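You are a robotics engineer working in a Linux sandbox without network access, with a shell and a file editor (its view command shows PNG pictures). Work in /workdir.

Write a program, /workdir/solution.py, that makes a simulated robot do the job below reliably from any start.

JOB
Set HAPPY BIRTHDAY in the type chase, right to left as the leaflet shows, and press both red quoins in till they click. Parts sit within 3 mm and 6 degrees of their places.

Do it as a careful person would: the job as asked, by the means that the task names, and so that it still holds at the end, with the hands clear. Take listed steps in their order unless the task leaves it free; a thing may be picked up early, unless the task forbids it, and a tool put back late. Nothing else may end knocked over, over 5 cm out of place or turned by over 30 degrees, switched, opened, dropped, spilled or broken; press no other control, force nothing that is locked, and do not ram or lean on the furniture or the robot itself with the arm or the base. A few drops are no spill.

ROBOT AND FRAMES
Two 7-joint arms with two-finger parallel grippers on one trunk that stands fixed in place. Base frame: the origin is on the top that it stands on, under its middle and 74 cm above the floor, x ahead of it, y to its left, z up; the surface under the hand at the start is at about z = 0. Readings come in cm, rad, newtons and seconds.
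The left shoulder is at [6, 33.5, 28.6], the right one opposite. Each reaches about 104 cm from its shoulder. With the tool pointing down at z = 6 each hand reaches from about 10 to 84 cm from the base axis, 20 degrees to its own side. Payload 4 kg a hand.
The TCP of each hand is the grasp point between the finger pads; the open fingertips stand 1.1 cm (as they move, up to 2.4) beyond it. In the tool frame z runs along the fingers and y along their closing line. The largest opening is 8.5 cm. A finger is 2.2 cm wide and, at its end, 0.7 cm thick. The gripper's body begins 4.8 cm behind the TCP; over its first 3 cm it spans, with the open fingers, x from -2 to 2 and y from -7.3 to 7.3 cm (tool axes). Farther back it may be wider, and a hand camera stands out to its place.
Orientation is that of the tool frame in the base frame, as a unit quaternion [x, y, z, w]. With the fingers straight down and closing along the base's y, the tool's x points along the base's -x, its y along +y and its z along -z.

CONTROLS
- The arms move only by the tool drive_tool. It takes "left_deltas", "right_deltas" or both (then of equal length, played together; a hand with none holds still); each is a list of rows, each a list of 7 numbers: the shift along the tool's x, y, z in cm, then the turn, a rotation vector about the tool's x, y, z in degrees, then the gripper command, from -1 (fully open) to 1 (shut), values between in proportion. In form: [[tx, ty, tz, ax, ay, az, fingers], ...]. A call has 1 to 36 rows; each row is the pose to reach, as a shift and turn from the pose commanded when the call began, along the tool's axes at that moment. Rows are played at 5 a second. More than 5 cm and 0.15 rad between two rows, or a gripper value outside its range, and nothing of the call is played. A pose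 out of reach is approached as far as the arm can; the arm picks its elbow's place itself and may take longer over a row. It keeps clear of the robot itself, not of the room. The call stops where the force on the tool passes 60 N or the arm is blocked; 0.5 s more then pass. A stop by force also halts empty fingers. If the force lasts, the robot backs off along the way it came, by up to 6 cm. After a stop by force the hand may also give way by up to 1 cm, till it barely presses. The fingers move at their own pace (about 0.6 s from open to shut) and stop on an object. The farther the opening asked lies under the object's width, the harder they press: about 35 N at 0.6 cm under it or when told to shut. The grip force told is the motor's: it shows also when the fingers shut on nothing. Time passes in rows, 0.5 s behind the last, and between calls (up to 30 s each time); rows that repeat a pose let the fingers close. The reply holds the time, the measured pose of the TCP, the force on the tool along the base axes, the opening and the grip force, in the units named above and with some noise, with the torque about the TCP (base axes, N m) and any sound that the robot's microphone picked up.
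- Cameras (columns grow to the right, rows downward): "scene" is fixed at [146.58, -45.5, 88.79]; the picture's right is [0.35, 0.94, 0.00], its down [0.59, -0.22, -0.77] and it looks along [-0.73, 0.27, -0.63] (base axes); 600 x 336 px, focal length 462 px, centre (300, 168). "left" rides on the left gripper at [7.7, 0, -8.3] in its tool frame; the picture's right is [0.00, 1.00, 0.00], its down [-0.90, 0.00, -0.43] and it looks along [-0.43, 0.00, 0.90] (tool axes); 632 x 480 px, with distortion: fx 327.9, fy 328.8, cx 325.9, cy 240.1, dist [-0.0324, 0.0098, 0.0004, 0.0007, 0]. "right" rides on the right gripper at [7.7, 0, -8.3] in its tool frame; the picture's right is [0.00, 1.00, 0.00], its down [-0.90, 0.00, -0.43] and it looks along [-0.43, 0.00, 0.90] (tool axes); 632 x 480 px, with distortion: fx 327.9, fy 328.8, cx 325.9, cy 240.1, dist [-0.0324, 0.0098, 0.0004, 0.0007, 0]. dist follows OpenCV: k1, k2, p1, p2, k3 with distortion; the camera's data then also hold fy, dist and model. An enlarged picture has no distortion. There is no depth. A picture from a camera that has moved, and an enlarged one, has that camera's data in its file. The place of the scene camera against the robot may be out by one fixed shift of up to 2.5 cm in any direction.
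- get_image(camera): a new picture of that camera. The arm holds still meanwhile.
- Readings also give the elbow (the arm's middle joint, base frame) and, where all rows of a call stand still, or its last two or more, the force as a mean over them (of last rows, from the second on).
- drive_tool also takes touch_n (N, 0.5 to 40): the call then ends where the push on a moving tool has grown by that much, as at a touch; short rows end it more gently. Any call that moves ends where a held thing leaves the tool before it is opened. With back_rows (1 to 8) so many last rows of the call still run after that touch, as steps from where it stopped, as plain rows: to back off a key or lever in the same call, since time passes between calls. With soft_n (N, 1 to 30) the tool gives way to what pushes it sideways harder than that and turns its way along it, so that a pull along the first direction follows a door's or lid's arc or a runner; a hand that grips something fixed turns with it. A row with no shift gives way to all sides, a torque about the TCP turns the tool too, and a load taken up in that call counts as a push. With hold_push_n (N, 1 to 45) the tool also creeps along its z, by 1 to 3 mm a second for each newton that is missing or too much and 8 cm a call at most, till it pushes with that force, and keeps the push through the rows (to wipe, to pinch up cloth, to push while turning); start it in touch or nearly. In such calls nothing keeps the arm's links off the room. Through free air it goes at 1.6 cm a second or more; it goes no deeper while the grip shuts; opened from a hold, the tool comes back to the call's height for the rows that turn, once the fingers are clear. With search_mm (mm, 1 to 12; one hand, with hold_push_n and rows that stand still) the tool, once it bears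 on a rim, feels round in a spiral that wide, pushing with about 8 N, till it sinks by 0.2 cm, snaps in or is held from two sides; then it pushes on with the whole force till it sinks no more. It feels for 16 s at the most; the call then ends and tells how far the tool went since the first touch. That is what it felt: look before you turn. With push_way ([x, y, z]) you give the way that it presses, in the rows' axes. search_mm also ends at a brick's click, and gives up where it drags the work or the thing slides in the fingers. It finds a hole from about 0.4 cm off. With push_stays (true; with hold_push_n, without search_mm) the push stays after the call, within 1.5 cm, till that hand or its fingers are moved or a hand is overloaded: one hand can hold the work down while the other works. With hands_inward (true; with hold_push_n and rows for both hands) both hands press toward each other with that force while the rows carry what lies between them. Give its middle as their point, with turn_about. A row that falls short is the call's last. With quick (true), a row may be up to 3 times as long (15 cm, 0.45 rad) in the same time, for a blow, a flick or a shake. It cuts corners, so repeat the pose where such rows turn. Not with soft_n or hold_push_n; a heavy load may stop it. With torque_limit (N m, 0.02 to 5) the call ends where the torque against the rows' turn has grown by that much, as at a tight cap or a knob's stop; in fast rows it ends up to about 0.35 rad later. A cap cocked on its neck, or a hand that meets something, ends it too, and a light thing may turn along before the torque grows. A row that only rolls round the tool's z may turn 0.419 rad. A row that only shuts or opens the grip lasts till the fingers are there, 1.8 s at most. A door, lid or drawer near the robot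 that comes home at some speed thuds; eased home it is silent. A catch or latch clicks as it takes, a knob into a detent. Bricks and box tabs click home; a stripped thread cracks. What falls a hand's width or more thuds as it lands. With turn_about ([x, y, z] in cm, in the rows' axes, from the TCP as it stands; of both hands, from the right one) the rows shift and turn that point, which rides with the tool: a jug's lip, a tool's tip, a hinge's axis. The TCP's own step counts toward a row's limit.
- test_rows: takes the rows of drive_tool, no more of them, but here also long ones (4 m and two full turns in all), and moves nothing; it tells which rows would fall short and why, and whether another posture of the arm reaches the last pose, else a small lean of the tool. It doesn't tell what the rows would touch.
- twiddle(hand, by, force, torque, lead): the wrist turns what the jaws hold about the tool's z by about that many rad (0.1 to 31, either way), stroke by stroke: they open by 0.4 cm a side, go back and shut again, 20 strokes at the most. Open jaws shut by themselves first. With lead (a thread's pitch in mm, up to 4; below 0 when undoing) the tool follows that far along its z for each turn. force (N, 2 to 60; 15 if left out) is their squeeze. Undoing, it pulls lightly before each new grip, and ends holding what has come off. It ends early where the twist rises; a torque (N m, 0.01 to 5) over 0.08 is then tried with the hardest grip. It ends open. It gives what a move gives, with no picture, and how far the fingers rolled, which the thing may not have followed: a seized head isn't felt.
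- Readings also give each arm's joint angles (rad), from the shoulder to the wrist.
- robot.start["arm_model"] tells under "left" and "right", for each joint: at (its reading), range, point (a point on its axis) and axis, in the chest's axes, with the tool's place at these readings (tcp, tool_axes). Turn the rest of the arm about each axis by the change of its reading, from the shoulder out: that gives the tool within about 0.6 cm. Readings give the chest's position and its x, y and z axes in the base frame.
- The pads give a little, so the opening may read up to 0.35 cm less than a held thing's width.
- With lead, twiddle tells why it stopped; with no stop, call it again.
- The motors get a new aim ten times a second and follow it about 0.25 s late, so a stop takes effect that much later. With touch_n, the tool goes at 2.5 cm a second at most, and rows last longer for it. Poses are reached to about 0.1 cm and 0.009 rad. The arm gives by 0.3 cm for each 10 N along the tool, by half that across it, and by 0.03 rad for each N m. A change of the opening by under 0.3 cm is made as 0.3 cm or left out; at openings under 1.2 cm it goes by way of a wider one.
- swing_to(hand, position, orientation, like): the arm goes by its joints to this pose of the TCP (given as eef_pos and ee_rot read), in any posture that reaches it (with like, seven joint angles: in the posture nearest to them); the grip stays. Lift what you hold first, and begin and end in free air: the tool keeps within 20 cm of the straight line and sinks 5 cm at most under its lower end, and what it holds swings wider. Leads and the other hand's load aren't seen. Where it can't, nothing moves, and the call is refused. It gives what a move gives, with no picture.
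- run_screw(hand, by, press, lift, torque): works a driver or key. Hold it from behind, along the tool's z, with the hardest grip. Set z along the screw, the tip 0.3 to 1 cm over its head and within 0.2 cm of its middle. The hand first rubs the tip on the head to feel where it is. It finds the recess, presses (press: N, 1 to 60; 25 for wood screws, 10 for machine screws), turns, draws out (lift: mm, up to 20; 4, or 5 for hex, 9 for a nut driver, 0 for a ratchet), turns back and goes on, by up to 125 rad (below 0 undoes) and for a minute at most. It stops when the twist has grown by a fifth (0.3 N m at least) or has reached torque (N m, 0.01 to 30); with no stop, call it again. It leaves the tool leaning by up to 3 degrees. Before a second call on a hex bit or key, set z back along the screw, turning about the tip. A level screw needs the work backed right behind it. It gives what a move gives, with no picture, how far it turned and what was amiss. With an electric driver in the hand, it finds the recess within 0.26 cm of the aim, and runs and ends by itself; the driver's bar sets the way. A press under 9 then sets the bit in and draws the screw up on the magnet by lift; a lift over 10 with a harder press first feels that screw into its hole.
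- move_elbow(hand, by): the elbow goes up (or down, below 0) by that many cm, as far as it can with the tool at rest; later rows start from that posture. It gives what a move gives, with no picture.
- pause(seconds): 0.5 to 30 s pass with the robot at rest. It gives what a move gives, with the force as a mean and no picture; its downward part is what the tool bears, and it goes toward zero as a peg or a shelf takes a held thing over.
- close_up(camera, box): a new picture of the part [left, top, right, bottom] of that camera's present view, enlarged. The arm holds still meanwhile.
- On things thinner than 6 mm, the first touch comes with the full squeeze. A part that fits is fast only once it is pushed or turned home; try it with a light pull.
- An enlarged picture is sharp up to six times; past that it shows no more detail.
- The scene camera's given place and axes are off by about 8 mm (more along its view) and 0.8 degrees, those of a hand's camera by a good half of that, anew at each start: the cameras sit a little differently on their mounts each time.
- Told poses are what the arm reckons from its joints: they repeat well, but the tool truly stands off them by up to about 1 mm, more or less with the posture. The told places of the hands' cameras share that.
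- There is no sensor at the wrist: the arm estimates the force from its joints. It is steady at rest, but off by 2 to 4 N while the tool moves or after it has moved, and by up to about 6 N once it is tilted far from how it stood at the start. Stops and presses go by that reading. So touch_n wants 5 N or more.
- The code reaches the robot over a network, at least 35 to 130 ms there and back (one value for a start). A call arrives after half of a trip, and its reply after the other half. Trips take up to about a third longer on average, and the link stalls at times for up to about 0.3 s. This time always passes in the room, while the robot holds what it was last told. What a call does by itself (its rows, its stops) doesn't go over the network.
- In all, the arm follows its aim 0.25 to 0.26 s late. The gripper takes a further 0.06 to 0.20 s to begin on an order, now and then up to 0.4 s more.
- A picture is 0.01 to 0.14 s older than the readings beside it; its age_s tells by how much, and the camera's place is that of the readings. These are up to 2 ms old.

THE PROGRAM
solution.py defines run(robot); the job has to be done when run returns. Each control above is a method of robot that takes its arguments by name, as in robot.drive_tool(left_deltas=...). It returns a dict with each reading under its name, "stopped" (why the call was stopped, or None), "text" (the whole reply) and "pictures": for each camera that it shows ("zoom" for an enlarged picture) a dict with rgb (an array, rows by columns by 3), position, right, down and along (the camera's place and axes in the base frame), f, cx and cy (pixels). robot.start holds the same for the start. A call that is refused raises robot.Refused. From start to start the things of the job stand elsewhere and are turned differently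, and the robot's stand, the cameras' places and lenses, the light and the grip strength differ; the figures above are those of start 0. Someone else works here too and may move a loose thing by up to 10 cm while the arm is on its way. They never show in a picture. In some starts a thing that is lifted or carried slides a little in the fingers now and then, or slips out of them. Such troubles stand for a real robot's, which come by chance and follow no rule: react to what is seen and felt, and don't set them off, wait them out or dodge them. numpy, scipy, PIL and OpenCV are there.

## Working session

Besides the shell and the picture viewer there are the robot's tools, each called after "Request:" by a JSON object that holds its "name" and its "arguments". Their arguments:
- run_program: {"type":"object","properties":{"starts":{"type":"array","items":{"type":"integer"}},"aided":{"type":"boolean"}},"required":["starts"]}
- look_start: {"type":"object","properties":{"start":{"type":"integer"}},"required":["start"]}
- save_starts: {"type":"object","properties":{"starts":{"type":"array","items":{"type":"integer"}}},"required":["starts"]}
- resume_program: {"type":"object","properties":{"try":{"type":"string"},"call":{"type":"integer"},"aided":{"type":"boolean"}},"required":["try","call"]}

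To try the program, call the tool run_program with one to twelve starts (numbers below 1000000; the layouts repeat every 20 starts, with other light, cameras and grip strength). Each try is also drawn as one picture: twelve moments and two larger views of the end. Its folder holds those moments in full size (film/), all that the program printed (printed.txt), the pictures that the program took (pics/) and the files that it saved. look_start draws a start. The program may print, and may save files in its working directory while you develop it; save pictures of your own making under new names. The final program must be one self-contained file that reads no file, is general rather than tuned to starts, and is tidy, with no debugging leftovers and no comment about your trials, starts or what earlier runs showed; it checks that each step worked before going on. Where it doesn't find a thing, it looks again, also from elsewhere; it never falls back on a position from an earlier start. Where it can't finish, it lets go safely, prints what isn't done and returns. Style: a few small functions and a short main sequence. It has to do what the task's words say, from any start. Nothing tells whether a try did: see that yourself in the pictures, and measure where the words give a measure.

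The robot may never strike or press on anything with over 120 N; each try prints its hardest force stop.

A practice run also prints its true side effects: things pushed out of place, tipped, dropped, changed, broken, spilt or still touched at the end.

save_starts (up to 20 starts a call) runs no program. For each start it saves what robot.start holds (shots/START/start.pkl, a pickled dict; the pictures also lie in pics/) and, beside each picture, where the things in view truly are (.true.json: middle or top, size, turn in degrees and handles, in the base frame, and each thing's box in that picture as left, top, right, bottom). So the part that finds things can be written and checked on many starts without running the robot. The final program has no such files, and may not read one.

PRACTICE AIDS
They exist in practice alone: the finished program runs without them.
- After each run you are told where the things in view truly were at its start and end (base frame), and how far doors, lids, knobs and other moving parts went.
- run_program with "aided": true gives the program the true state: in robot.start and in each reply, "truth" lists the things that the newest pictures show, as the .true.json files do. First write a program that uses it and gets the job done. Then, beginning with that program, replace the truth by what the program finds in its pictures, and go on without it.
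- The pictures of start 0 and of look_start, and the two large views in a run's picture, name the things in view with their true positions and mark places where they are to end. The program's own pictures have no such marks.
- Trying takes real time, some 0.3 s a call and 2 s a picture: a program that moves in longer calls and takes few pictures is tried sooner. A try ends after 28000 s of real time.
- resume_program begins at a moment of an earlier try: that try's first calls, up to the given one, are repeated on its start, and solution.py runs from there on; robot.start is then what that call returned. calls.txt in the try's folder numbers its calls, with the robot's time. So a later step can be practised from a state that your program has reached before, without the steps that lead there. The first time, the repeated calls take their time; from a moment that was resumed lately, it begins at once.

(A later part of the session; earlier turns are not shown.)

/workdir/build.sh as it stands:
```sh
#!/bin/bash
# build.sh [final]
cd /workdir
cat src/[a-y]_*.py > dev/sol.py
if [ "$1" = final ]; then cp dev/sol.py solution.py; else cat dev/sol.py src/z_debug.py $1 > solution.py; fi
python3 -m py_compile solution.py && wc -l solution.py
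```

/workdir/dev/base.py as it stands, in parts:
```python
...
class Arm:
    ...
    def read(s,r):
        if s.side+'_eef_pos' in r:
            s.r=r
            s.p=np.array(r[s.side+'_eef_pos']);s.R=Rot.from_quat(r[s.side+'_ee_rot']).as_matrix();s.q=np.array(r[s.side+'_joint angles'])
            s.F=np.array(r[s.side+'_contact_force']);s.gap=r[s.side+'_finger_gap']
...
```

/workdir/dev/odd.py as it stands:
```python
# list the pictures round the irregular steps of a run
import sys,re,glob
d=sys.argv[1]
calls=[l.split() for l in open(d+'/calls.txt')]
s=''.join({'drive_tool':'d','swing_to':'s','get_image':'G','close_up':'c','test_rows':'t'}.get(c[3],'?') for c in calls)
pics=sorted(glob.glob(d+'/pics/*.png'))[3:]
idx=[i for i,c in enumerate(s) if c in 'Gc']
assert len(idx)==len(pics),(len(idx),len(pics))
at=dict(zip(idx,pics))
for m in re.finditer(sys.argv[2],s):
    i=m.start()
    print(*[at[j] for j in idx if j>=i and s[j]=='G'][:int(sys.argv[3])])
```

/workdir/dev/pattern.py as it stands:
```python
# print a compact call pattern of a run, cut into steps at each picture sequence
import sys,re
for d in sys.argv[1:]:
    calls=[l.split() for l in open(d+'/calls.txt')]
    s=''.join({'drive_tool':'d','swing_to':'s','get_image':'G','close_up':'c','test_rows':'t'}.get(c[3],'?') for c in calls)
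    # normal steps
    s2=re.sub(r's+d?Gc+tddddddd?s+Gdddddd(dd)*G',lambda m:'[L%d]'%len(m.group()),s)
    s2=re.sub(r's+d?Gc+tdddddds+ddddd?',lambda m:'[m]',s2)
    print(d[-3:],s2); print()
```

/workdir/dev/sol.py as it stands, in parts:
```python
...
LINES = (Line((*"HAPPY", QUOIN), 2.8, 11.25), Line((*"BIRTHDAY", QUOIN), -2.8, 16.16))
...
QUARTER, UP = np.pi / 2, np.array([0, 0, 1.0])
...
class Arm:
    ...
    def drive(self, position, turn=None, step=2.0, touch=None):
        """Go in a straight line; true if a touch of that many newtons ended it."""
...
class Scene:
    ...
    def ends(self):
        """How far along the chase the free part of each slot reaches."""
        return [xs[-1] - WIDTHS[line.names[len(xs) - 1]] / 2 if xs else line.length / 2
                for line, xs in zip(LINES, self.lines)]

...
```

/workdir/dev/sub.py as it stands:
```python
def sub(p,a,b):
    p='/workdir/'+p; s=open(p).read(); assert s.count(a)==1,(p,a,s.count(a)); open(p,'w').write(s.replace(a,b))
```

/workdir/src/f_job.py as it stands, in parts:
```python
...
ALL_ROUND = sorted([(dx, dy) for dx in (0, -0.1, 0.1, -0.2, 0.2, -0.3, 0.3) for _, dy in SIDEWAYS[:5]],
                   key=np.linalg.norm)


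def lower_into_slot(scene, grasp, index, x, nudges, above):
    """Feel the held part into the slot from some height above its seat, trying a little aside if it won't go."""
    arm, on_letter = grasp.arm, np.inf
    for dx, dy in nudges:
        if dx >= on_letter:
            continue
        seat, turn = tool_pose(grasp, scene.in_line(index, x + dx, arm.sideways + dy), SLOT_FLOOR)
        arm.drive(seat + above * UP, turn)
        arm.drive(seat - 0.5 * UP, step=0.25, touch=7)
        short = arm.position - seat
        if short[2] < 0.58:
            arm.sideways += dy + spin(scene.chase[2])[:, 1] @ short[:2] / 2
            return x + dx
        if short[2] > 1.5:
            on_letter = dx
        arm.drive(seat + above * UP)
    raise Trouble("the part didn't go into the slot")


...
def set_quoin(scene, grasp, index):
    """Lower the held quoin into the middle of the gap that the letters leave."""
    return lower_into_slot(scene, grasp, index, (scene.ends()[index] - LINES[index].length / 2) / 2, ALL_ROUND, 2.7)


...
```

Request:
{"name": "resume_program", "arguments": {"try": "050_start339", "call": 178, "aided": true}}

```text
start 339: the program ran to its end; ended at 291 s after 8 calls; force stops 0; side effects: type quoin1 is still touched; picture: runs/054_start339/film.png
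truly, at the start (base frame, cm): wooden letter h block middle [56.3, -3.1, 1.2], turned 24.0 degrees; wooden letter a block middle [43.2, -3.2, 1.2], turned 160.0 degrees; wooden letter p block middle [79.4, 4.3, 1.2], turned -88.0 degrees; wooden letter p block middle [66.6, -10.3, 1.2], turned -57.0 degrees; wooden letter y block middle [49.6, 21.6, 1.2], turned 97.0 degrees; wooden letter b block middle [40.3, 7.2, 1.2], turned 64.0 degrees; wooden letter i block middle [61.5, -3.6, 1.2], turned -169.0 degrees; wooden letter r block middle [33.0, -6.5, 1.2], turned -125.0 degrees; wooden letter t block middle [73.5, 4.4, 1.2], turned 52.0 degrees; wooden letter h block middle [27.7, -2.4, 1.2], turned 135.0 degrees; wooden letter d block middle [73.5, 18.0, 1.2], turned -68.0 degrees; wooden letter a block middle [66.0, 26.5, 1.2], turned 39.0 degrees; wooden letter y block middle [78.3, -7.7, 1.2], turned 88.0 degrees; red quoin middle [38.9, 2.0, 1.0], turned -154.0 degrees; red quoin middle [42.0, 16.0, 1.0], turned 34.0 degrees; wooden letter e block middle [37.7, 11.9, 1.2], turned -178.0 degrees
truly, at the end (base frame, cm): wooden letter h block middle [50.3, 3.3, 2.0], turned -180.0 degrees; wooden letter a block middle [52.2, 3.2, 2.0], turned -180.0 degrees; wooden letter p block middle [56.0, 3.2, 2.0], turned -180.0 degrees; wooden letter p block middle [54.1, 3.3, 2.0], turned -180.0 degrees; wooden letter y block middle [58.1, 3.2, 2.0], turned 180.0 degrees; wooden letter b block middle [40.3, 7.2, 1.2], turned 64.0 degrees; wooden letter i block middle [61.5, -3.6, 1.2], turned -169.0 degrees; wooden letter r block middle [33.0, -6.5, 1.2], turned -125.0 degrees; wooden letter t block middle [73.5, 4.4, 1.2], turned 52.0 degrees; wooden letter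 h block middle [27.7, -2.4, 1.2], turned 135.0 degrees; wooden letter d block middle [73.5, 18.0, 1.2], turned -68.0 degrees; wooden letter a block middle [66.0, 26.5, 1.2], turned 39.0 degrees; wooden letter y block middle [78.3, -7.7, 1.2], turned 88.0 degrees; red quoin middle [38.9, 2.0, 1.0], turned -154.0 degrees; red quoin middle [59.4, 3.3, 4.1], turned -180.0 degrees; wooden letter e block middle [37.7, 11.9, 1.2], turned -178.0 degrees
[59.61, 3.2, 7.21] [-0.003, 1.0, 0.0, -0.001] [0.3, 0.0, -2.9] 2.39 18.9
    [('p', [56.0, 3.2, 2.0], 0), ('p', [54.1, 3.3, 2.0], 0), ('y', [58.2, 3.2, 2.0], 0), ('d', [59.4, 3.2, 4.7], 0)]
[59.69, 3.33, 7.16] [-0.003, 1.0, 0.0, -0.001] [0.7, -0.8, -2.8] 2.39 18.8
[59.69, 3.27, 6.67] [-0.003, 1.0, 0.001, -0.001] [0.6, -1.2, -2.0] 2.39 18.9
    [('p', [56.0, 3.2, 2.0], 0), ('p', [54.1, 3.3, 2.0], 0), ('y', [58.1, 3.2, 2.0], 0), ('d', [59.4, 3.3, 4.1], 0)]
```

```bash
cd /workdir
cat > solution.py <<'EOF'
import numpy as np
def show(robot, r):
    print(r["left_eef_pos"], r["left_contact_force"], r["left_finger_gap"], r["left_gripper_force"], r["stopped"] and r["stopped"][:18], [l for l in r["text"].splitlines() if "heard" in l])
def truth(robot):
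    r = robot.get_image(camera="left")
    t = r["truth"]; t = t["things"] if isinstance(t, dict) else t
    print("   ", [(x["name"][-7:-6], x["centre"], x.get("tilt")) for x in t if abs(x["centre"][1] - 3.2) < 1 and 53 < x["centre"][0] < 62])
def run(robot):
    g = 1 - 2 * (2.39 - 0.2) / 8.52
    r = robot.drive_tool(left_deltas=[[0, 0, -2.1 * (i + 1) / 9, 0, 0, 0, g] for i in range(9)]); show(robot, r); truth(robot)
    r = robot.drive_tool(left_deltas=[[0, 0, 3.2 * (i + 1) / 13, 0, 0, 0, g] for i in range(13)], touch_n=7); show(robot, r); truth(robot)
    left = r["left_eef_pos"][2] - 3.85
    r = robot.drive_tool(left_deltas=[[0, 0, left * (i + 1) / 5, 0, 0, 0, g] for i in range(5)], touch_n=16); show(robot, r); truth(robot)
EOF
```

```text
(no output)
```

Request:
{"name": "resume_program", "arguments": {"try": "050_start339", "call": 178, "aided": true}}

```text
start 339: the program ran to its end; ended at 293 s after 6 calls; force stops 0; side effects: type quoin1 is still touched; picture: runs/055_start339/film.png
truly, at the start (base frame, cm): wooden letter h block middle [56.3, -3.1, 1.2], turned 24.0 degrees; wooden letter a block middle [43.2, -3.2, 1.2], turned 160.0 degrees; wooden letter p block middle [79.4, 4.3, 1.2], turned -88.0 degrees; wooden letter p block middle [66.6, -10.3, 1.2], turned -57.0 degrees; wooden letter y block middle [49.6, 21.6, 1.2], turned 97.0 degrees; wooden letter b block middle [40.3, 7.2, 1.2], turned 64.0 degrees; wooden letter i block middle [61.5, -3.6, 1.2], turned -169.0 degrees; wooden letter r block middle [33.0, -6.5, 1.2], turned -125.0 degrees; wooden letter t block middle [73.5, 4.4, 1.2], turned 52.0 degrees; wooden letter h block middle [27.7, -2.4, 1.2], turned 135.0 degrees; wooden letter d block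 middle [73.5, 18.0, 1.2], turned -68.0 degrees; wooden letter a block middle [66.0, 26.5, 1.2], turned 39.0 degrees; wooden letter y block middle [78.3, -7.7, 1.2], turned 88.0 degrees; red quoin middle [38.9, 2.0, 1.0], turned -154.0 degrees; red quoin middle [42.0, 16.0, 1.0], turned 34.0 degrees; wooden letter e block middle [37.7, 11.9, 1.2], turned -178.0 degrees
truly, at the end (base frame, cm): wooden letter h block middle [50.3, 3.2, 2.0], turned -180.0 degrees; wooden letter a block middle [52.2, 3.2, 2.0], turned -180.0 degrees; wooden letter p block middle [55.7, 3.2, 2.0], turned -180.0 degrees; wooden letter p block middle [54.1, 3.2, 2.0], turned -180.0 degrees; wooden letter y block middle [58.1, 3.2, 2.0], turned 179.0 degrees; wooden letter b block middle [40.3, 7.2, 1.2], turned 64.0 degrees; wooden letter i block middle [61.5, -3.6, 1.2], turned -169.0 degrees; wooden letter r block middle [33.0, -6.5, 1.2], turned -125.0 degrees; wooden letter t block middle [73.5, 4.4, 1.2], turned 52.0 degrees; wooden letter h block middle [27.7, -2.4, 1.2], turned 135.0 degrees; wooden letter d block middle [73.5, 18.0, 1.2], turned -68.0 degrees; wooden letter a block middle [66.0, 26.5, 1.2], turned 39.0 degrees; wooden letter y block middle [78.3, -7.7, 1.2], turned 88.0 degrees; red quoin middle [38.9, 2.0, 1.0], turned -154.0 degrees; red quoin middle [59.8, 3.1, 4.1], turned -180.0 degrees; wooden letter e block middle [37.7, 11.9, 1.2], turned -178.0 degrees
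[59.7, 3.16, 7.21] [-0.8, 0.1, -2.7] 2.39 19.0 None []
    [('p', [55.7, 3.2, 2.0], 0), ('p', [54.1, 3.2, 2.0], 0), ('y', [58.1, 3.2, 2.0], 0), ('d', [59.4, 3.1, 4.7], 0)]
[59.73, 3.18, 6.68] [-0.2, 0.4, -1.4] 2.39 18.0 stopped in row 5 ( []
    [('p', [55.7, 3.2, 2.0], 0), ('p', [54.1, 3.2, 2.0], 0), ('y', [58.1, 3.2, 2.0], 0), ('d', [59.5, 3.2, 4.1], 0)]
[60.01, 3.17, 6.64] [-0.7, 0.3, 0.2] 2.39 18.9 stopped in row 4 ( []
    [('p', [55.7, 3.2, 2.0], 0), ('p', [54.1, 3.2, 2.0], 0), ('y', [58.1, 3.2, 2.0], 0), ('d', [59.8, 3.2, 4.1], 0)]
```

```bash
cd /workdir && python3 - <<'EOF'
exec(open('dev/sub.py').read())
sub('src/f_job.py', '''def lower_into_slot(scene, grasp, index, x, nudges, above):
    """Feel the held part into the slot from some height above its seat, trying a little aside if it won't go."""
''', '''def lower_into_slot(scene, grasp, index, x, nudges, above, firm=False):
    """Feel the held part into the slot from some height above its seat, trying a little aside if it won't go.

    With firm, a part whose tapered foot has entered the slot is first pushed on, as lifting it may drag a letter.
    """
''')
sub('src/f_job.py', '''        short = arm.position - seat
        if short[2] < 0.58:
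''', '''        if firm and SEATED <= arm.position[2] - seat[2] < FOOT_IN:
            arm.drive(seat - 0.5 * UP, step=0.15, touch=16)
        short = arm.position - seat
        if short[2] < SEATED:
''')
sub('src/f_job.py', "        if short[2] > 1.5:\n", "        if short[2] > ON_LETTER:\n")
sub('src/f_job.py', '''                   key=np.linalg.norm)
''', '''                   key=np.linalg.norm)
# Heights above its seat that tell where a lowered part has come to rest.
SEATED, FOOT_IN, ON_LETTER = 0.58, 0.85, 1.5
''')
sub('src/f_job.py', '''    return lower_into_slot(scene, grasp, index, (scene.ends()[index] - LINES[index].length / 2) / 2, ALL_ROUND, 2.7)
''', '''    middle = (scene.ends()[index] - LINES[index].length / 2) / 2
    return lower_into_slot(scene, grasp, index, middle, ALL_ROUND, 2.7, firm=True)
''')
EOF
./build.sh && python3 dev/lint.py; diff old/src_050/f_job.py src/f_job.py
```

```text
1466 solution.py
263a264,265
> # Heights above its seat that tell where a lowered part has come to rest.
> SEATED, FOOT_IN, ON_LETTER = 0.58, 0.85, 1.5
266,267c268,272
< def lower_into_slot(scene, grasp, index, x, nudges, above):
<     """Feel the held part into the slot from some height above its seat, trying a little aside if it won't go."""
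---
> def lower_into_slot(scene, grasp, index, x, nudges, above, firm=False):
>     """Feel the held part into the slot from some height above its seat, trying a little aside if it won't go.
> 
>     With firm, a part whose tapered foot has entered the slot is first pushed on, as lifting it may drag a letter.
>     """
274a280,281
>         if firm and SEATED <= arm.position[2] - seat[2] < FOOT_IN:
>             arm.drive(seat - 0.5 * UP, step=0.15, touch=16)
276c283
<         if short[2] < 0.58:
---
>         if short[2] < SEATED:
279c286
<         if short[2] > 1.5:
---
>         if short[2] > ON_LETTER:
297c304,305
<     return lower_into_slot(scene, grasp, index, (scene.ends()[index] - LINES[index].length / 2) / 2, ALL_ROUND, 2.7)
---
>     middle = (scene.ends()[index] - LINES[index].length / 2) / 2
>     return lower_into_slot(scene, grasp, index, middle, ALL_ROUND, 2.7, firm=True)
```

Request:
{"name": "run_program", "arguments": {"starts": [339,302,335,322,301], "aided": true}}

```text
start 339: the program ran to its end; ended at 663 s after 431 calls; force stops 0; side effects: none; picture: runs/056_start339/film.png
truly, at the start (base frame, cm): wooden letter h block middle [56.3, -3.1, 1.2], turned 24.0 degrees; wooden letter a block middle [43.2, -3.2, 1.2], turned 160.0 degrees; wooden letter p block middle [79.4, 4.3, 1.2], turned -88.0 degrees; wooden letter p block middle [66.6, -10.3, 1.2], turned -57.0 degrees; wooden letter y block middle [49.6, 21.6, 1.2], turned 97.0 degrees; wooden letter b block middle [40.3, 7.2, 1.2], turned 64.0 degrees; wooden letter i block middle [61.5, -3.6, 1.2], turned -169.0 degrees; wooden letter r block middle [33.0, -6.5, 1.2], turned -125.0 degrees; wooden letter t block middle [73.5, 4.4, 1.2], turned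 52.0 degrees; wooden letter h block middle [27.7, -2.4, 1.2], turned 135.0 degrees; wooden letter d block middle [73.5, 18.0, 1.2], turned -68.0 degrees; wooden letter a block middle [66.0, 26.5, 1.2], turned 39.0 degrees; wooden letter y block middle [78.3, -7.7, 1.2], turned 88.0 degrees; red quoin middle [38.9, 2.0, 1.0], turned -154.0 degrees; red quoin middle [42.0, 16.0, 1.0], turned 34.0 degrees; wooden letter e block middle [37.7, 11.9, 1.2], turned -178.0 degrees
truly, at the end (base frame, cm): wooden letter h block middle [50.3, 3.3, 2.0], turned -180.0 degrees; wooden letter a block middle [52.2, 3.2, 2.0], turned -180.0 degrees; wooden letter p block middle [55.7, 3.3, 2.0], turned -180.0 degrees; wooden letter p block middle [54.1, 3.2, 2.0], turned -180.0 degrees; wooden letter y block middle [57.6, 3.3, 2.0], turned -180.0 degrees; wooden letter b block middle [47.8, 8.8, 2.0], turned -180.0 degrees; wooden letter i block middle [49.1, 8.8, 2.0], turned 0.0 degrees; wooden letter r block middle [50.5, 8.8, 2.0], turned 180.0 degrees; wooden letter t block middle [52.3, 8.8, 2.0], turned 180.0 degrees; wooden letter h block middle [54.1, 8.8, 2.0], turned 180.0 degrees; wooden letter d block middle [55.9, 8.8, 2.0], turned 180.0 degrees; wooden letter a block middle [57.9, 8.9, 2.0], turned 180.0 degrees; wooden letter y block middle [59.9, 8.8, 2.0], turned 180.0 degrees; red quoin middle [62.1, 8.8, 1.8], turned 0.0 degrees; red quoin middle [59.6, 3.2, 1.8], turned 0.0 degrees; type leaflet middle [58.8, -24.7, 13.3], turned 180.0 degrees
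[ 431  662.5   499] END [6, 9]

start 302: the program ran to its end; ended at 917 s after 583 calls; force stops 0; side effects: none; picture: runs/056_start302/film.png
truly, at the start (base frame, cm): wooden letter h block middle [58.9, 6.0, 1.2], turned 38.0 degrees; wooden letter a block middle [63.6, 6.5, 1.2], turned -143.0 degrees; wooden letter p block middle [16.6, -13.5, 1.2], turned -157.0 degrees; wooden letter p block middle [63.8, -14.0, 1.2], turned -152.0 degrees; wooden letter y block middle [87.9, 4.0, 1.2], turned 8.0 degrees; wooden letter b block middle [94.2, 1.0, 1.2], turned 67.0 degrees; wooden letter i block middle [48.3, 1.2, 1.2], turned 85.0 degrees; wooden letter r block middle [57.6, -26.4, 1.2], turned 46.0 degrees; wooden letter t block middle [45.6, -19.3, 1.2], turned 44.0 degrees; wooden letter h block middle [40.8, -7.9, 1.2], turned 177.0 degrees; wooden letter d block middle [31.9, -10.9, 1.2], turned -106.0 degrees; wooden letter a block middle [45.9, -24.3, 1.2], turned 155.0 degrees; wooden letter y block middle [25.1, 0.0, 1.2], turned 147.0 degrees; red quoin middle [80.7, -4.7, 1.0], turned -165.0 degrees; red quoin middle [77.1, -14.4, 1.0], turned 148.0 degrees; type leaflet middle [62.2, 23.8, 13.3], turned -13.0 degrees
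truly, at the end (base frame, cm): wooden letter h block middle [55.9, -8.8, 2.0], turned 0.0 degrees; wooden letter a block middle [52.1, -8.8, 2.0], turned 0.0 degrees; wooden letter p block middle [55.9, -3.2, 2.0], turned 0.0 degrees; wooden letter p block middle [54.3, -3.2, 2.0], turned 0.0 degrees; wooden letter y block middle [50.0, -8.8, 2.0], turned 0.0 degrees; wooden letter b block middle [62.2, -8.8, 2.0], turned 0.0 degrees; wooden letter i block middle [60.8, -8.8, 2.0], turned 0.0 degrees; wooden letter r block middle [59.4, -8.8, 2.0], turned 0.0 degrees; wooden letter t block middle [57.7, -8.8, 2.0], turned 0.0 degrees; wooden letter h block middle [59.7, -3.2, 2.0], turned 0.0 degrees; wooden letter d block middle [54.0, -8.8, 2.0], turned 0.0 degrees; wooden letter a block middle [57.8, -3.2, 2.0], turned 0.0 degrees; wooden letter y block middle [52.5, -3.2, 2.0], turned 0.0 degrees; red quoin middle [47.9, -8.8, 1.8], turned 180.0 degrees; red quoin middle [50.4, -3.2, 1.8], turned 0.0 degrees; type leaflet middle [62.2, 23.8, 13.3], turned -13.0 degrees
[ 583  917.0   669] END [6, 9]

start 335: the program ran to its end; ended at 675 s after 493 calls; force stops 0; side effects: none; picture: runs/056_start335/film.png
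truly, at the start (base frame, cm): wooden letter h block middle [46.8, -23.1, 1.2], turned -98.0 degrees; wooden letter a block middle [85.6, -12.3, 1.2], turned 158.0 degrees; wooden letter p block middle [34.2, -0.3, 1.2], turned 39.0 degrees; wooden letter p block middle [50.2, 7.0, 1.2], turned -142.0 degrees; wooden letter y block middle [75.5, 14.1, 1.2], turned 50.0 degrees; wooden letter b block middle [49.5, -13.8, 1.2], turned -37.0 degrees; wooden letter i block middle [54.6, -19.9, 1.2], turned 174.0 degrees; wooden letter r block middle [67.9, 7.3, 1.2], turned 66.0 degrees; wooden letter t block middle [31.5, -18.9, 1.2], turned -148.0 degrees; wooden letter h block middle [73.8, -4.1, 1.2], turned 73.0 degrees; wooden letter d block middle [55.6, 3.3, 1.2], turned 38.0 degrees; wooden letter a block middle [21.6, 12.8, 1.2], turned -9.0 degrees; wooden letter y block middle [27.3, -0.8, 1.2], turned 178.0 degrees; red quoin middle [73.1, 1.2, 1.0], turned -26.0 degrees; red quoin middle [81.9, -19.8, 1.0], turned -31.0 degrees; type leaflet middle [51.3, 23.3, 13.3], turned 0.0 degrees
truly, at the end (base frame, cm): wooden letter h block middle [59.7, -3.2, 2.0], turned 0.0 degrees; wooden letter a block middle [57.8, -3.2, 2.0], turned 0.0 degrees; wooden letter p block middle [55.9, -3.2, 2.0], turned 0.0 degrees; wooden letter p block middle [54.3, -3.2, 2.0], turned 0.0 degrees; wooden letter y block middle [50.0, -8.8, 2.0], turned 0.0 degrees; wooden letter b block middle [62.2, -8.8, 2.0], turned 0.0 degrees; wooden letter i block middle [60.8, -8.8, 2.0], turned -180.0 degrees; wooden letter r block middle [59.4, -8.8, 2.0], turned 0.0 degrees; wooden letter t block middle [57.7, -8.8, 2.0], turned 0.0 degrees; wooden letter h block middle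 [55.9, -8.8, 2.0], turned 0.0 degrees; wooden letter d block middle [54.0, -8.8, 2.0], turned 0.0 degrees; wooden letter a block middle [52.1, -8.8, 2.0], turned 0.0 degrees; wooden letter y block middle [52.5, -3.2, 2.0], turned 0.0 degrees; red quoin middle [50.4, -3.2, 1.8], turned 0.0 degrees; red quoin middle [47.9, -8.8, 1.8], turned 180.0 degrees; type leaflet middle [51.3, 23.3, 13.3], turned 0.0 degrees
[ 493  675.4   515] END [6, 9]

start 322: the program ran to its end; ended at 740 s after 509 calls; force stops 0; side effects: none; picture: runs/056_start322/film.png
truly, at the start (base frame, cm): wooden letter h block middle [58.9, 6.0, 1.2], turned 38.0 degrees; wooden letter a block middle [63.6, 6.5, 1.2], turned -143.0 degrees; wooden letter p block middle [16.6, -13.5, 1.2], turned -157.0 degrees; wooden letter p block middle [63.8, -14.0, 1.2], turned -152.0 degrees; wooden letter y block middle [87.9, 4.0, 1.2], turned 8.0 degrees; wooden letter b block middle [94.2, 1.0, 1.2], turned 67.0 degrees; wooden letter i block middle [48.3, 1.2, 1.2], turned 85.0 degrees; wooden letter r block middle [57.6, -26.4, 1.2], turned 46.0 degrees; wooden letter t block middle [45.6, -19.3, 1.2], turned 44.0 degrees; wooden letter h block middle [40.8, -7.9, 1.2], turned 177.0 degrees; wooden letter d block middle [31.9, -10.9, 1.2], turned -106.0 degrees; wooden letter a block middle [45.9, -24.3, 1.2], turned 155.0 degrees; wooden letter y block middle [25.1, 0.0, 1.2], turned 147.0 degrees; red quoin middle [80.7, -4.7, 1.0], turned -165.0 degrees; red quoin middle [77.1, -14.4, 1.0], turned 148.0 degrees; type leaflet middle [62.2, 23.8, 13.3], turned -13.0 degrees
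truly, at the end (base frame, cm): wooden letter h block middle [55.9, -8.8, 2.0], turned 0.0 degrees; wooden letter a block middle [52.1, -8.8, 2.0], turned 0.0 degrees; wooden letter p block middle [55.9, -3.2, 2.0], turned 0.0 degrees; wooden letter p block middle [54.3, -3.2, 2.0], turned 0.0 degrees; wooden letter y block middle [50.0, -8.8, 2.0], turned 0.0 degrees; wooden letter b block middle [62.2, -8.9, 2.0], turned 0.0 degrees; wooden letter i block middle [60.8, -8.8, 2.0], turned 0.0 degrees; wooden letter r block middle [59.4, -8.8, 2.0], turned 0.0 degrees; wooden letter t block middle [57.7, -8.8, 2.0], turned 0.0 degrees; wooden letter h block middle [59.7, -3.2, 2.0], turned 0.0 degrees; wooden letter d block middle [54.0, -8.8, 2.0], turned 0.0 degrees; wooden letter a block middle [57.8, -3.2, 2.0], turned 0.0 degrees; wooden letter y block middle [52.5, -3.2, 2.0], turned 0.0 degrees; red quoin middle [47.9, -8.8, 1.8], turned 180.0 degrees; red quoin middle [50.4, -3.2, 1.8], turned 0.0 degrees; type leaflet middle [62.2, 23.8, 13.3], turned -13.0 degrees
[ 509  740.0   553] END [6, 9]

start 301: the program ran to its end; ended at 658 s after 463 calls; force stops 0; side effects: none; picture: runs/056_start301/film.png
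truly, at the start (base frame, cm): wooden letter h block middle [52.3, 6.9, 1.2], turned 109.0 degrees; wooden letter a block middle [83.9, -1.0, 1.2], turned -59.0 degrees; wooden letter p block middle [28.3, 16.6, 1.2], turned 29.0 degrees; wooden letter p block middle [26.8, 8.3, 1.2], turned 175.0 degrees; wooden letter y block middle [65.5, 4.1, 1.2], turned -1.0 degrees; wooden letter b block middle [79.6, -18.2, 1.2], turned 57.0 degrees; wooden letter i block middle [28.3, -17.5, 1.2], turned -103.0 degrees; wooden letter r block middle [82.7, 5.9, 1.2], turned -55.0 degrees; wooden letter t block middle [38.5, 2.3, 1.2], turned -120.0 degrees; wooden letter h block middle [67.2, -15.0, 1.2], turned 74.0 degrees; wooden letter d block middle [30.4, -3.2, 1.2], turned -103.0 degrees; wooden letter a block middle [59.0, 9.0, 1.2], turned -90.0 degrees; wooden letter y block middle [34.9, -8.8, 1.2], turned -123.0 degrees; red quoin middle [55.4, -29.3, 1.0], turned 138.0 degrees; red quoin middle [73.4, -16.2, 1.0], turned 130.0 degrees; type leaflet middle [54.3, 25.6, 13.3], turned 12.0 degrees
truly, at the end (base frame, cm): wooden letter h block middle [59.7, -3.2, 2.0], turned 0.0 degrees; wooden letter a block middle [52.1, -8.8, 2.0], turned 0.0 degrees; wooden letter p block middle [54.3, -3.2, 2.0], turned 0.0 degrees; wooden letter p block middle [55.9, -3.2, 2.0], turned 0.0 degrees; wooden letter y block middle [50.0, -8.8, 2.0], turned 0.0 degrees; wooden letter b block middle [62.2, -8.8, 2.0], turned 0.0 degrees; wooden letter i block middle [60.8, -8.8, 2.0], turned 0.0 degrees; wooden letter r block middle [59.4, -8.8, 2.0], turned 0.0 degrees; wooden letter t block middle [57.7, -8.8, 2.0], turned 0.0 degrees; wooden letter h block middle [55.9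, -8.8, 2.0], turned 0.0 degrees; wooden letter d block middle [54.0, -8.8, 2.0], turned 0.0 degrees; wooden letter a block middle [57.8, -3.2, 2.0], turned 0.0 degrees; wooden letter y block middle [52.5, -3.2, 2.0], turned 0.0 degrees; red quoin middle [50.4, -3.2, 1.8], turned 180.0 degrees; red quoin middle [47.9, -8.8, 1.8], turned 0.0 degrees; type leaflet middle [54.3, 25.6, 13.3], turned 12.0 degrees
[ 209  292.0   237] TROUBLE the part slipped out of the fingers [ 79.41 -18.58   8.23]
[ 463  658.0   499] END [6, 9]
```

```bash
cd /workdir; for s in 339 302 335 322 301; do echo == $s; awk '/HELD quoin/{on=1} on{print} /lower_into_slot|TROUBLE/{on=0}' runs/056_start$s/log.txt | grep "HELD\| t7\| t16\|heard" | sed 's/^\[ *\([0-9]*\)[^]]*\]/\1/; s/.*HELD/HELD/' | cut -c1-120; done
```

```text
== 339
HELD quoin off [-0.07  0.03  0.01] yaw 0.0 tilt 0
178     drive l [59.73  3.22  3.85] at [ 0.08 -0.03  0.61] F [0.5 2.4 2.6] gap 2.39 TOUCH t7
HELD quoin off [ 0.08  0.03 -0.01] yaw 0.0 tilt 0
416     drive l [62.19  8.84  3.85] at [ 0.13 -0.    0.63] F [ 2.   2.7 -0.1] gap 2.39 TOUCH t7
== 302
HELD quoin off [ 0.07 -0.06 -0.05] yaw 0.0 tilt 0
205     drive r [50.46 -3.25  3.85] at [0.02 0.1  2.56] F [-0.2  1.   2.1] gap 2.39 TOUCH t7
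208     drive r [50.36 -3.25  3.85] at [0.04 0.02 2.44] F [ 0.6 -1.7  2.3] gap 2.39 TOUCH t7
211     drive r [50.26 -3.25  3.85] at [-0.04  0.01  0.65] F [ 2.2 -1.1  4.1] gap 2.39 TOUCH t7
HELD quoin off [0.15 0.03 0.  ] yaw 180.0 tilt 0
570     drive r [47.96 -8.8   3.85] at [-0.06 -0.01  0.61] F [ 1.6 -2.   1.9] gap 2.39 TOUCH t7
== 335
HELD quoin off [0.04 0.09 0.03] yaw 0.0 tilt 0
203     drive r [50.23 -3.15  3.85] at [-0.04  0.    0.59] F [-1.5 -0.2  0.5] gap 2.4 TOUCH t7
HELD quoin off [-0.04 -0.05 -0.04] yaw 180.0 tilt 0
481     drive r [47.77 -8.73  3.85] at [ 0.02 -0.03  0.64] F [-2.5  0.4  1.3] gap 2.4 TOUCH t7
== 322
HELD quoin off [-0.11  0.09  0.  ] yaw 0.0 tilt 0
209     drive r [50.28 -3.11  3.85] at [0.03 0.01 2.48] F [ 0.1 -0.6 -0.2] gap 2.4 TOUCH t7
212     drive r [50.18 -3.11  3.85] at [-0.08 -0.01  0.63] F [ 0.7 -0.5  0.9] gap 2.4 TOUCH t7
HELD quoin off [0.1  0.05 0.05] yaw 180.0 tilt 0
494     drive r [47.77 -8.73  3.85] at [ 0.01 -0.03  0.64] F [ 1.3 -0.2  2.1] gap 2.4 TOUCH t7
== 301
HELD quoin off [0.12 0.17 0.07] yaw 180.0 tilt 0
179     drive r [50.19 -3.32  3.85] at [-0.    0.1   2.36] F [-1.6  0.7  1.9] gap 2.4 TOUCH t7
182     drive r [50.09 -3.32  3.85] at [-0.06 -0.01  0.64] F [-0.5 -0.7  0.7] gap 2.4 TOUCH t7
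HELD quoin off [ 0.17 -0.11  0.08] yaw 0.0 tilt 0
448     drive r [47.7  -8.89  3.85] at [0.11 0.02 0.53] F [ 0.4 -1.2  1.6] gap 2.4 TOUCH t7
```

```bash
cd /workdir && cat > dev/offq.py <<'EOF'

_sq = set_quoin
_ALL = list(ALL_ROUND)
def set_quoin(scene, grasp, index):
    ALL_ROUND[:] = [(-0.15, 0.15), (-0.28, 0.0)][index:index + 1] + _ALL
    return _sq(scene, grasp, index)
EOF
./build.sh dev/offq.py
```

```text
1472 solution.py
```

Request:
{"name": "run_program", "arguments": {"starts": [339,335,314,324], "aided": true}}

```text
start 339: the program ran to its end; ended at 679 s after 437 calls; force stops 0; side effects: none; picture: runs/057_start339/film.png
truly, at the start (base frame, cm): wooden letter h block middle [56.3, -3.1, 1.2], turned 24.0 degrees; wooden letter a block middle [43.2, -3.2, 1.2], turned 160.0 degrees; wooden letter p block middle [79.4, 4.3, 1.2], turned -88.0 degrees; wooden letter p block middle [66.6, -10.3, 1.2], turned -57.0 degrees; wooden letter y block middle [49.6, 21.6, 1.2], turned 97.0 degrees; wooden letter b block middle [40.3, 7.2, 1.2], turned 64.0 degrees; wooden letter i block middle [61.5, -3.6, 1.2], turned -169.0 degrees; wooden letter r block middle [33.0, -6.5, 1.2], turned -125.0 degrees; wooden letter t block middle [73.5, 4.4, 1.2], turned 52.0 degrees; wooden letter h block middle [27.7, -2.4, 1.2], turned 135.0 degrees; wooden letter d block middle [73.5, 18.0, 1.2], turned -68.0 degrees; wooden letter a block middle [66.0, 26.5, 1.2], turned 39.0 degrees; wooden letter y block middle [78.3, -7.7, 1.2], turned 88.0 degrees; red quoin middle [38.9, 2.0, 1.0], turned -154.0 degrees; red quoin middle [42.0, 16.0, 1.0], turned 34.0 degrees; wooden letter e block middle [37.7, 11.9, 1.2], turned -178.0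 degrees
truly, at the end (base frame, cm): wooden letter h block middle [50.3, 3.2, 2.0], turned -180.0 degrees; wooden letter a block middle [52.2, 3.2, 2.0], turned -180.0 degrees; wooden letter p block middle [55.7, 3.2, 2.0], turned -180.0 degrees; wooden letter p block middle [54.1, 3.2, 2.0], turned 180.0 degrees; wooden letter y block middle [57.5, 3.3, 2.0], turned 180.0 degrees; wooden letter b block middle [47.8, 8.8, 2.0], turned -180.0 degrees; wooden letter i block middle [49.1, 8.8, 2.0], turned 0.0 degrees; wooden letter r block middle [50.5, 8.8, 2.0], turned 180.0 degrees; wooden letter t block middle [52.3, 8.8, 2.0], turned 180.0 degrees; wooden letter h block middle [54.1, 8.8, 2.0], turned 180.0 degrees; wooden letter d block middle [55.9, 8.8, 2.0], turned 180.0 degrees; wooden letter a block middle [57.9, 8.9, 2.0], turned 180.0 degrees; wooden letter y block middle [59.9, 8.8, 2.0], turned 180.0 degrees; red quoin middle [62.1, 8.8, 1.8], turned 0.0 degrees; red quoin middle [59.6, 3.2, 1.8], turned 0.0 degrees; type leaflet middle [58.8, -24.7, 13.3], turned 180.0 degrees
[ 437  679.3   498] END [6, 9]

start 335: the program ran to its end; ended at 686 s after 498 calls; force stops 0; side effects: none; picture: runs/057_start335/film.png
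truly, at the start (base frame, cm): wooden letter h block middle [46.8, -23.1, 1.2], turned -98.0 degrees; wooden letter a block middle [85.6, -12.3, 1.2], turned 158.0 degrees; wooden letter p block middle [34.2, -0.3, 1.2], turned 39.0 degrees; wooden letter p block middle [50.2, 7.0, 1.2], turned -142.0 degrees; wooden letter y block middle [75.5, 14.1, 1.2], turned 50.0 degrees; wooden letter b block middle [49.5, -13.8, 1.2], turned -37.0 degrees; wooden letter i block middle [54.6, -19.9, 1.2], turned 174.0 degrees; wooden letter r block middle [67.9, 7.3, 1.2], turned 66.0 degrees; wooden letter t block middle [31.5, -18.9, 1.2], turned -148.0 degrees; wooden letter h block middle [73.8, -4.1, 1.2], turned 73.0 degrees; wooden letter d block middle [55.6, 3.3, 1.2], turned 38.0 degrees; wooden letter a block middle [21.6, 12.8, 1.2], turned -9.0 degrees; wooden letter y block middle [27.3, -0.8, 1.2], turned 178.0 degrees; red quoin middle [73.1, 1.2, 1.0], turned -26.0 degrees; red quoin middle [81.9, -19.8, 1.0], turned -31.0 degrees; type leaflet middle [51.3, 23.3, 13.3], turned 0.0 degrees
truly, at the end (base frame, cm): wooden letter h block middle [59.7, -3.2, 2.0], turned 0.0 degrees; wooden letter a block middle [57.8, -3.2, 2.0], turned 0.0 degrees; wooden letter p block middle [55.9, -3.2, 2.0], turned 0.0 degrees; wooden letter p block middle [54.3, -3.2, 2.0], turned 0.0 degrees; wooden letter y block middle [50.1, -8.8, 2.0], turned 0.0 degrees; wooden letter b block middle [62.2, -8.8, 2.0], turned 0.0 degrees; wooden letter i block middle [60.8, -8.8, 2.0], turned 180.0 degrees; wooden letter r block middle [59.4, -8.8, 2.0], turned 0.0 degrees; wooden letter t block middle [57.7, -8.8, 2.0], turned 0.0 degrees; wooden letter h block middle [55.9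, -8.8, 2.0], turned 0.0 degrees; wooden letter d block middle [54.0, -8.8, 2.0], turned 0.0 degrees; wooden letter a block middle [52.1, -8.8, 2.0], turned 0.0 degrees; wooden letter y block middle [52.5, -3.2, 2.0], turned 0.0 degrees; red quoin middle [50.4, -3.2, 1.8], turned 180.0 degrees; red quoin middle [47.9, -8.8, 1.8], turned 180.0 degrees; type leaflet middle [51.3, 23.3, 13.3], turned 0.0 degrees
[ 498  685.7   519] END [6, 9]

start 314: the program ran to its end; ended at 648 s after 426 calls; force stops 0; side effects: none; picture: runs/057_start314/film.png
truly, at the start (base frame, cm): wooden letter h block middle [42.3, 3.2, 1.2], turned 56.0 degrees; wooden letter a block middle [71.7, -19.2, 1.2], turned 34.0 degrees; wooden letter p block middle [66.1, 7.0, 1.2], turned -109.0 degrees; wooden letter p block middle [54.4, 7.5, 1.2], turned -119.0 degrees; wooden letter y block middle [38.0, -14.4, 1.2], turned 139.0 degrees; wooden letter b block middle [78.1, -11.9, 1.2], turned 129.0 degrees; wooden letter i block middle [25.1, -6.3, 1.2], turned -134.0 degrees; wooden letter r block middle [86.2, -8.2, 1.2], turned -37.0 degrees; wooden letter t block middle [50.4, -24.5, 1.2], turned 133.0 degrees; wooden letter h block middle [62.4, -17.3, 1.2], turned 7.0 degrees; wooden letter d block middle [69.8, -0.2, 1.2], turned -10.0 degrees; wooden letter a block middle [37.5, -3.7, 1.2], turned 38.0 degrees; wooden letter y block middle [30.9, 5.0, 1.2], turned 125.0 degrees; red quoin middle [60.6, 6.6, 1.0], turned -53.0 degrees; red quoin middle [61.6, -22.1, 1.0], turned -77.0 degrees; type leaflet middle [60.4, 22.3, 13.3], turned 0.0 degrees
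truly, at the end (base frame, cm): wooden letter h block middle [59.7, -3.2, 2.0], turned 0.0 degrees; wooden letter a block middle [52.1, -8.8, 2.0], turned 0.0 degrees; wooden letter p block middle [54.3, -3.2, 2.0], turned 0.0 degrees; wooden letter p block middle [55.9, -3.2, 2.0], turned 0.0 degrees; wooden letter y block middle [50.0, -8.8, 2.0], turned 0.0 degrees; wooden letter b block middle [62.2, -8.8, 2.0], turned 0.0 degrees; wooden letter i block middle [60.8, -8.8, 2.0], turned 0.0 degrees; wooden letter r block middle [59.4, -8.8, 2.0], turned 0.0 degrees; wooden letter t block middle [57.7, -8.8, 2.0], turned 0.0 degrees; wooden letter h block middle [55.9, -8.8, 2.0], turned 0.0 degrees; wooden letter d block middle [54.0, -8.8, 2.0], turned 0.0 degrees; wooden letter a block middle [57.8, -3.2, 2.0], turned 0.0 degrees; wooden letter y block middle [52.4, -3.2, 2.0], turned 0.0 degrees; red quoin middle [50.4, -3.2, 1.8], turned 0.0 degrees; red quoin middle [47.9, -8.8, 1.8], turned 180.0 degrees; type leaflet middle [60.4, 22.3, 13.3], turned 0.0 degrees
[ 426  647.8   480] END [6, 9]

start 324: the program ran to its end; ended at 806 s after 494 calls; force stops 0; side effects: none; picture: runs/057_start324/film.png
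truly, at the start (base frame, cm): wooden letter h block middle [43.9, -16.0, 1.2], turned 46.0 degrees; wooden letter a block middle [39.7, -28.2, 1.2], turned 144.0 degrees; wooden letter p block middle [18.7, -14.4, 1.2], turned -128.0 degrees; wooden letter p block middle [34.1, 28.5, 1.2], turned -134.0 degrees; wooden letter y block middle [17.5, -9.7, 1.2], turned -136.0 degrees; wooden letter b block middle [34.7, -29.3, 1.2], turned 78.0 degrees; wooden letter i block middle [16.1, 27.3, 1.2], turned 161.0 degrees; wooden letter r block middle [8.6, -11.5, 1.2], turned -4.0 degrees; wooden letter t block middle [34.7, 11.3, 1.2], turned -41.0 degrees; wooden letter h block middle [20.7, -36.7, 1.2], turned -129.0 degrees; wooden letter d block middle [16.1, 16.3, 1.2], turned 143.0 degrees; wooden letter a block middle [11.0, 5.3, 1.2], turned -7.0 degrees; wooden letter y block middle [22.6, 12.2, 1.2], turned 27.0 degrees; red quoin middle [14.0, -16.2, 1.0], turned -109.0 degrees; red quoin middle [14.3, -28.9, 1.0], turned -109.0 degrees; type leaflet middle [59.7, -4.0, 13.3], turned -91.0 degrees
truly, at the end (base frame, cm): wooden letter h block middle [31.8, -14.7, 2.0], turned -90.0 degrees; wooden letter a block middle [26.2, -7.1, 2.0], turned -90.0 degrees; wooden letter p block middle [31.8, -10.9, 2.0], turned -90.0 degrees; wooden letter p block middle [31.8, -9.3, 2.0], turned -90.0 degrees; wooden letter y block middle [31.8, -7.4, 2.0], turned -90.0 degrees; wooden letter b block middle [26.2, -17.2, 2.0], turned -90.0 degrees; wooden letter i block middle [26.2, -15.8, 2.0], turned 90.0 degrees; wooden letter r block middle [26.2, -14.4, 2.0], turned -90.0 degrees; wooden letter t block middle [26.2, -12.7, 2.0], turned -90.0 degrees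; wooden letter h block middle [26.2, -10.9, 2.0], turned -90.0 degrees; wooden letter d block middle [26.2, -9.0, 2.0], turned -90.0 degrees; wooden letter a block middle [31.8, -12.8, 2.0], turned -90.0 degrees; wooden letter y block middle [26.2, -5.0, 2.0], turned -90.0 degrees; red quoin middle [31.8, -5.4, 1.8], turned 90.0 degrees; red quoin middle [26.2, -2.9, 1.8], turned 90.0 degrees
[ 494  806.1   577] END [6, 9]
```

```bash
cd /workdir && for s in 339 335 314 324; do echo == $s; awk '/HELD quoin/{on=1} on{print} /lower_into_slot|TROUBLE/{on=0}' runs/057_start$s/log.txt | grep " t7\| t16\|heard" | sed 's/^\[ *\([0-9]*\)[^]]*\]/\1/; s/.*HELD/HELD/' | cut -c1-120; done
```

```text
== 339
178     drive l [59.9   3.05  3.85] at [0.02 0.03 1.29] F [-0.2  0.7  2.2] gap 2.39 TOUCH t7
179     drive l [59.9   3.05  3.85] at [0.03 0.03 1.29] F [0.1 1.1 1.7] gap 2.39 TOUCH t16
182     drive l [59.75  3.2   3.85] at [ 0.02 -0.01  0.59] F [0.7 0.  4.8] gap 2.39 TOUCH t7
418     drive l [62.48  8.85  3.85] at [-0.03  0.01  1.27] F [-1.1  0.3  3.4] gap 2.39 TOUCH t7
419     drive l [62.48  8.85  3.85] at [-0.04  0.01  1.25] F [-1.9 -0.2  3.1] gap 2.39 TOUCH t16
422     drive l [62.2   8.85  3.85] at [ 0.14 -0.03  0.65] F [ 3.9 -0.2  1.4] gap 2.39 TOUCH t7
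== 335
203     drive r [50.07 -3.02  3.85] at [-0.   -0.01  1.26] F [-2.1 -0.7  2.2] gap 2.4 TOUCH t7
204     drive r [50.07 -3.02  3.85] at [ 0.06 -0.12  0.54] F [-4.2 -4.4 11.2] gap 2.4  t16
486     drive r [47.51 -8.79  3.85] at [0.12 0.   0.64] F [0.5 1.2 1.4] gap 2.4 TOUCH t7
== 314
168     drive l [50.15 -3.03  3.85] at [ 0.05 -0.15  1.19] F [-0.8 -1.4 -1.4] gap 2.4 TOUCH t7
169     drive l [50.15 -3.03  3.85] at [ 0.05 -0.13  0.59] F [-2.9 -1.5  9. ] gap 2.4  t16
407     drive r [47.45 -8.74  3.85] at [0.18 0.03 1.31] F [ 0.7 -1.8  0.7] gap 2.4 TOUCH t7
408     drive r [47.45 -8.74  3.85] at [0.19 0.02 1.27] F [1.9 0.1 1.6] gap 2.4 TOUCH t16
411     drive r [47.73 -8.74  3.85] at [ 0.03 -0.02  1.11] F [ 1.3 -1.5  1.8] gap 2.4 TOUCH t7
412     drive r [47.73 -8.74  3.85] at [0.07 0.01 0.55] F [-3.  -2.3 12.4] gap 2.4  t16
== 324
188     drive l [31.94 -4.98  3.85] at [-0.01 -0.06  1.28] F [-0.8  0.6  1.4] gap 2.41 TOUCH t7
189     drive l [31.94 -4.98  3.85] at [ 0.   -0.04  1.29] F [-0.6  0.9  1.3] gap 2.41 TOUCH t16
192     drive l [31.79 -5.13  3.85] at [ 0.02 -0.07  0.62] F [-0.2  0.4  2.4] gap 2.41 TOUCH t7
480     drive r [26.16 -2.61  3.85] at [0.   0.01 0.64] F [ 0.7 -0.2  1.2] gap 2.41 TOUCH t7
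```

```bash
cd /workdir && ./build.sh final && python3 dev/lint.py; cp solution.py old/solution_058.py; cp -r src old/src_058; grep -c "_log\|_S\[" solution.py
```

```text
1351 solution.py
0
```

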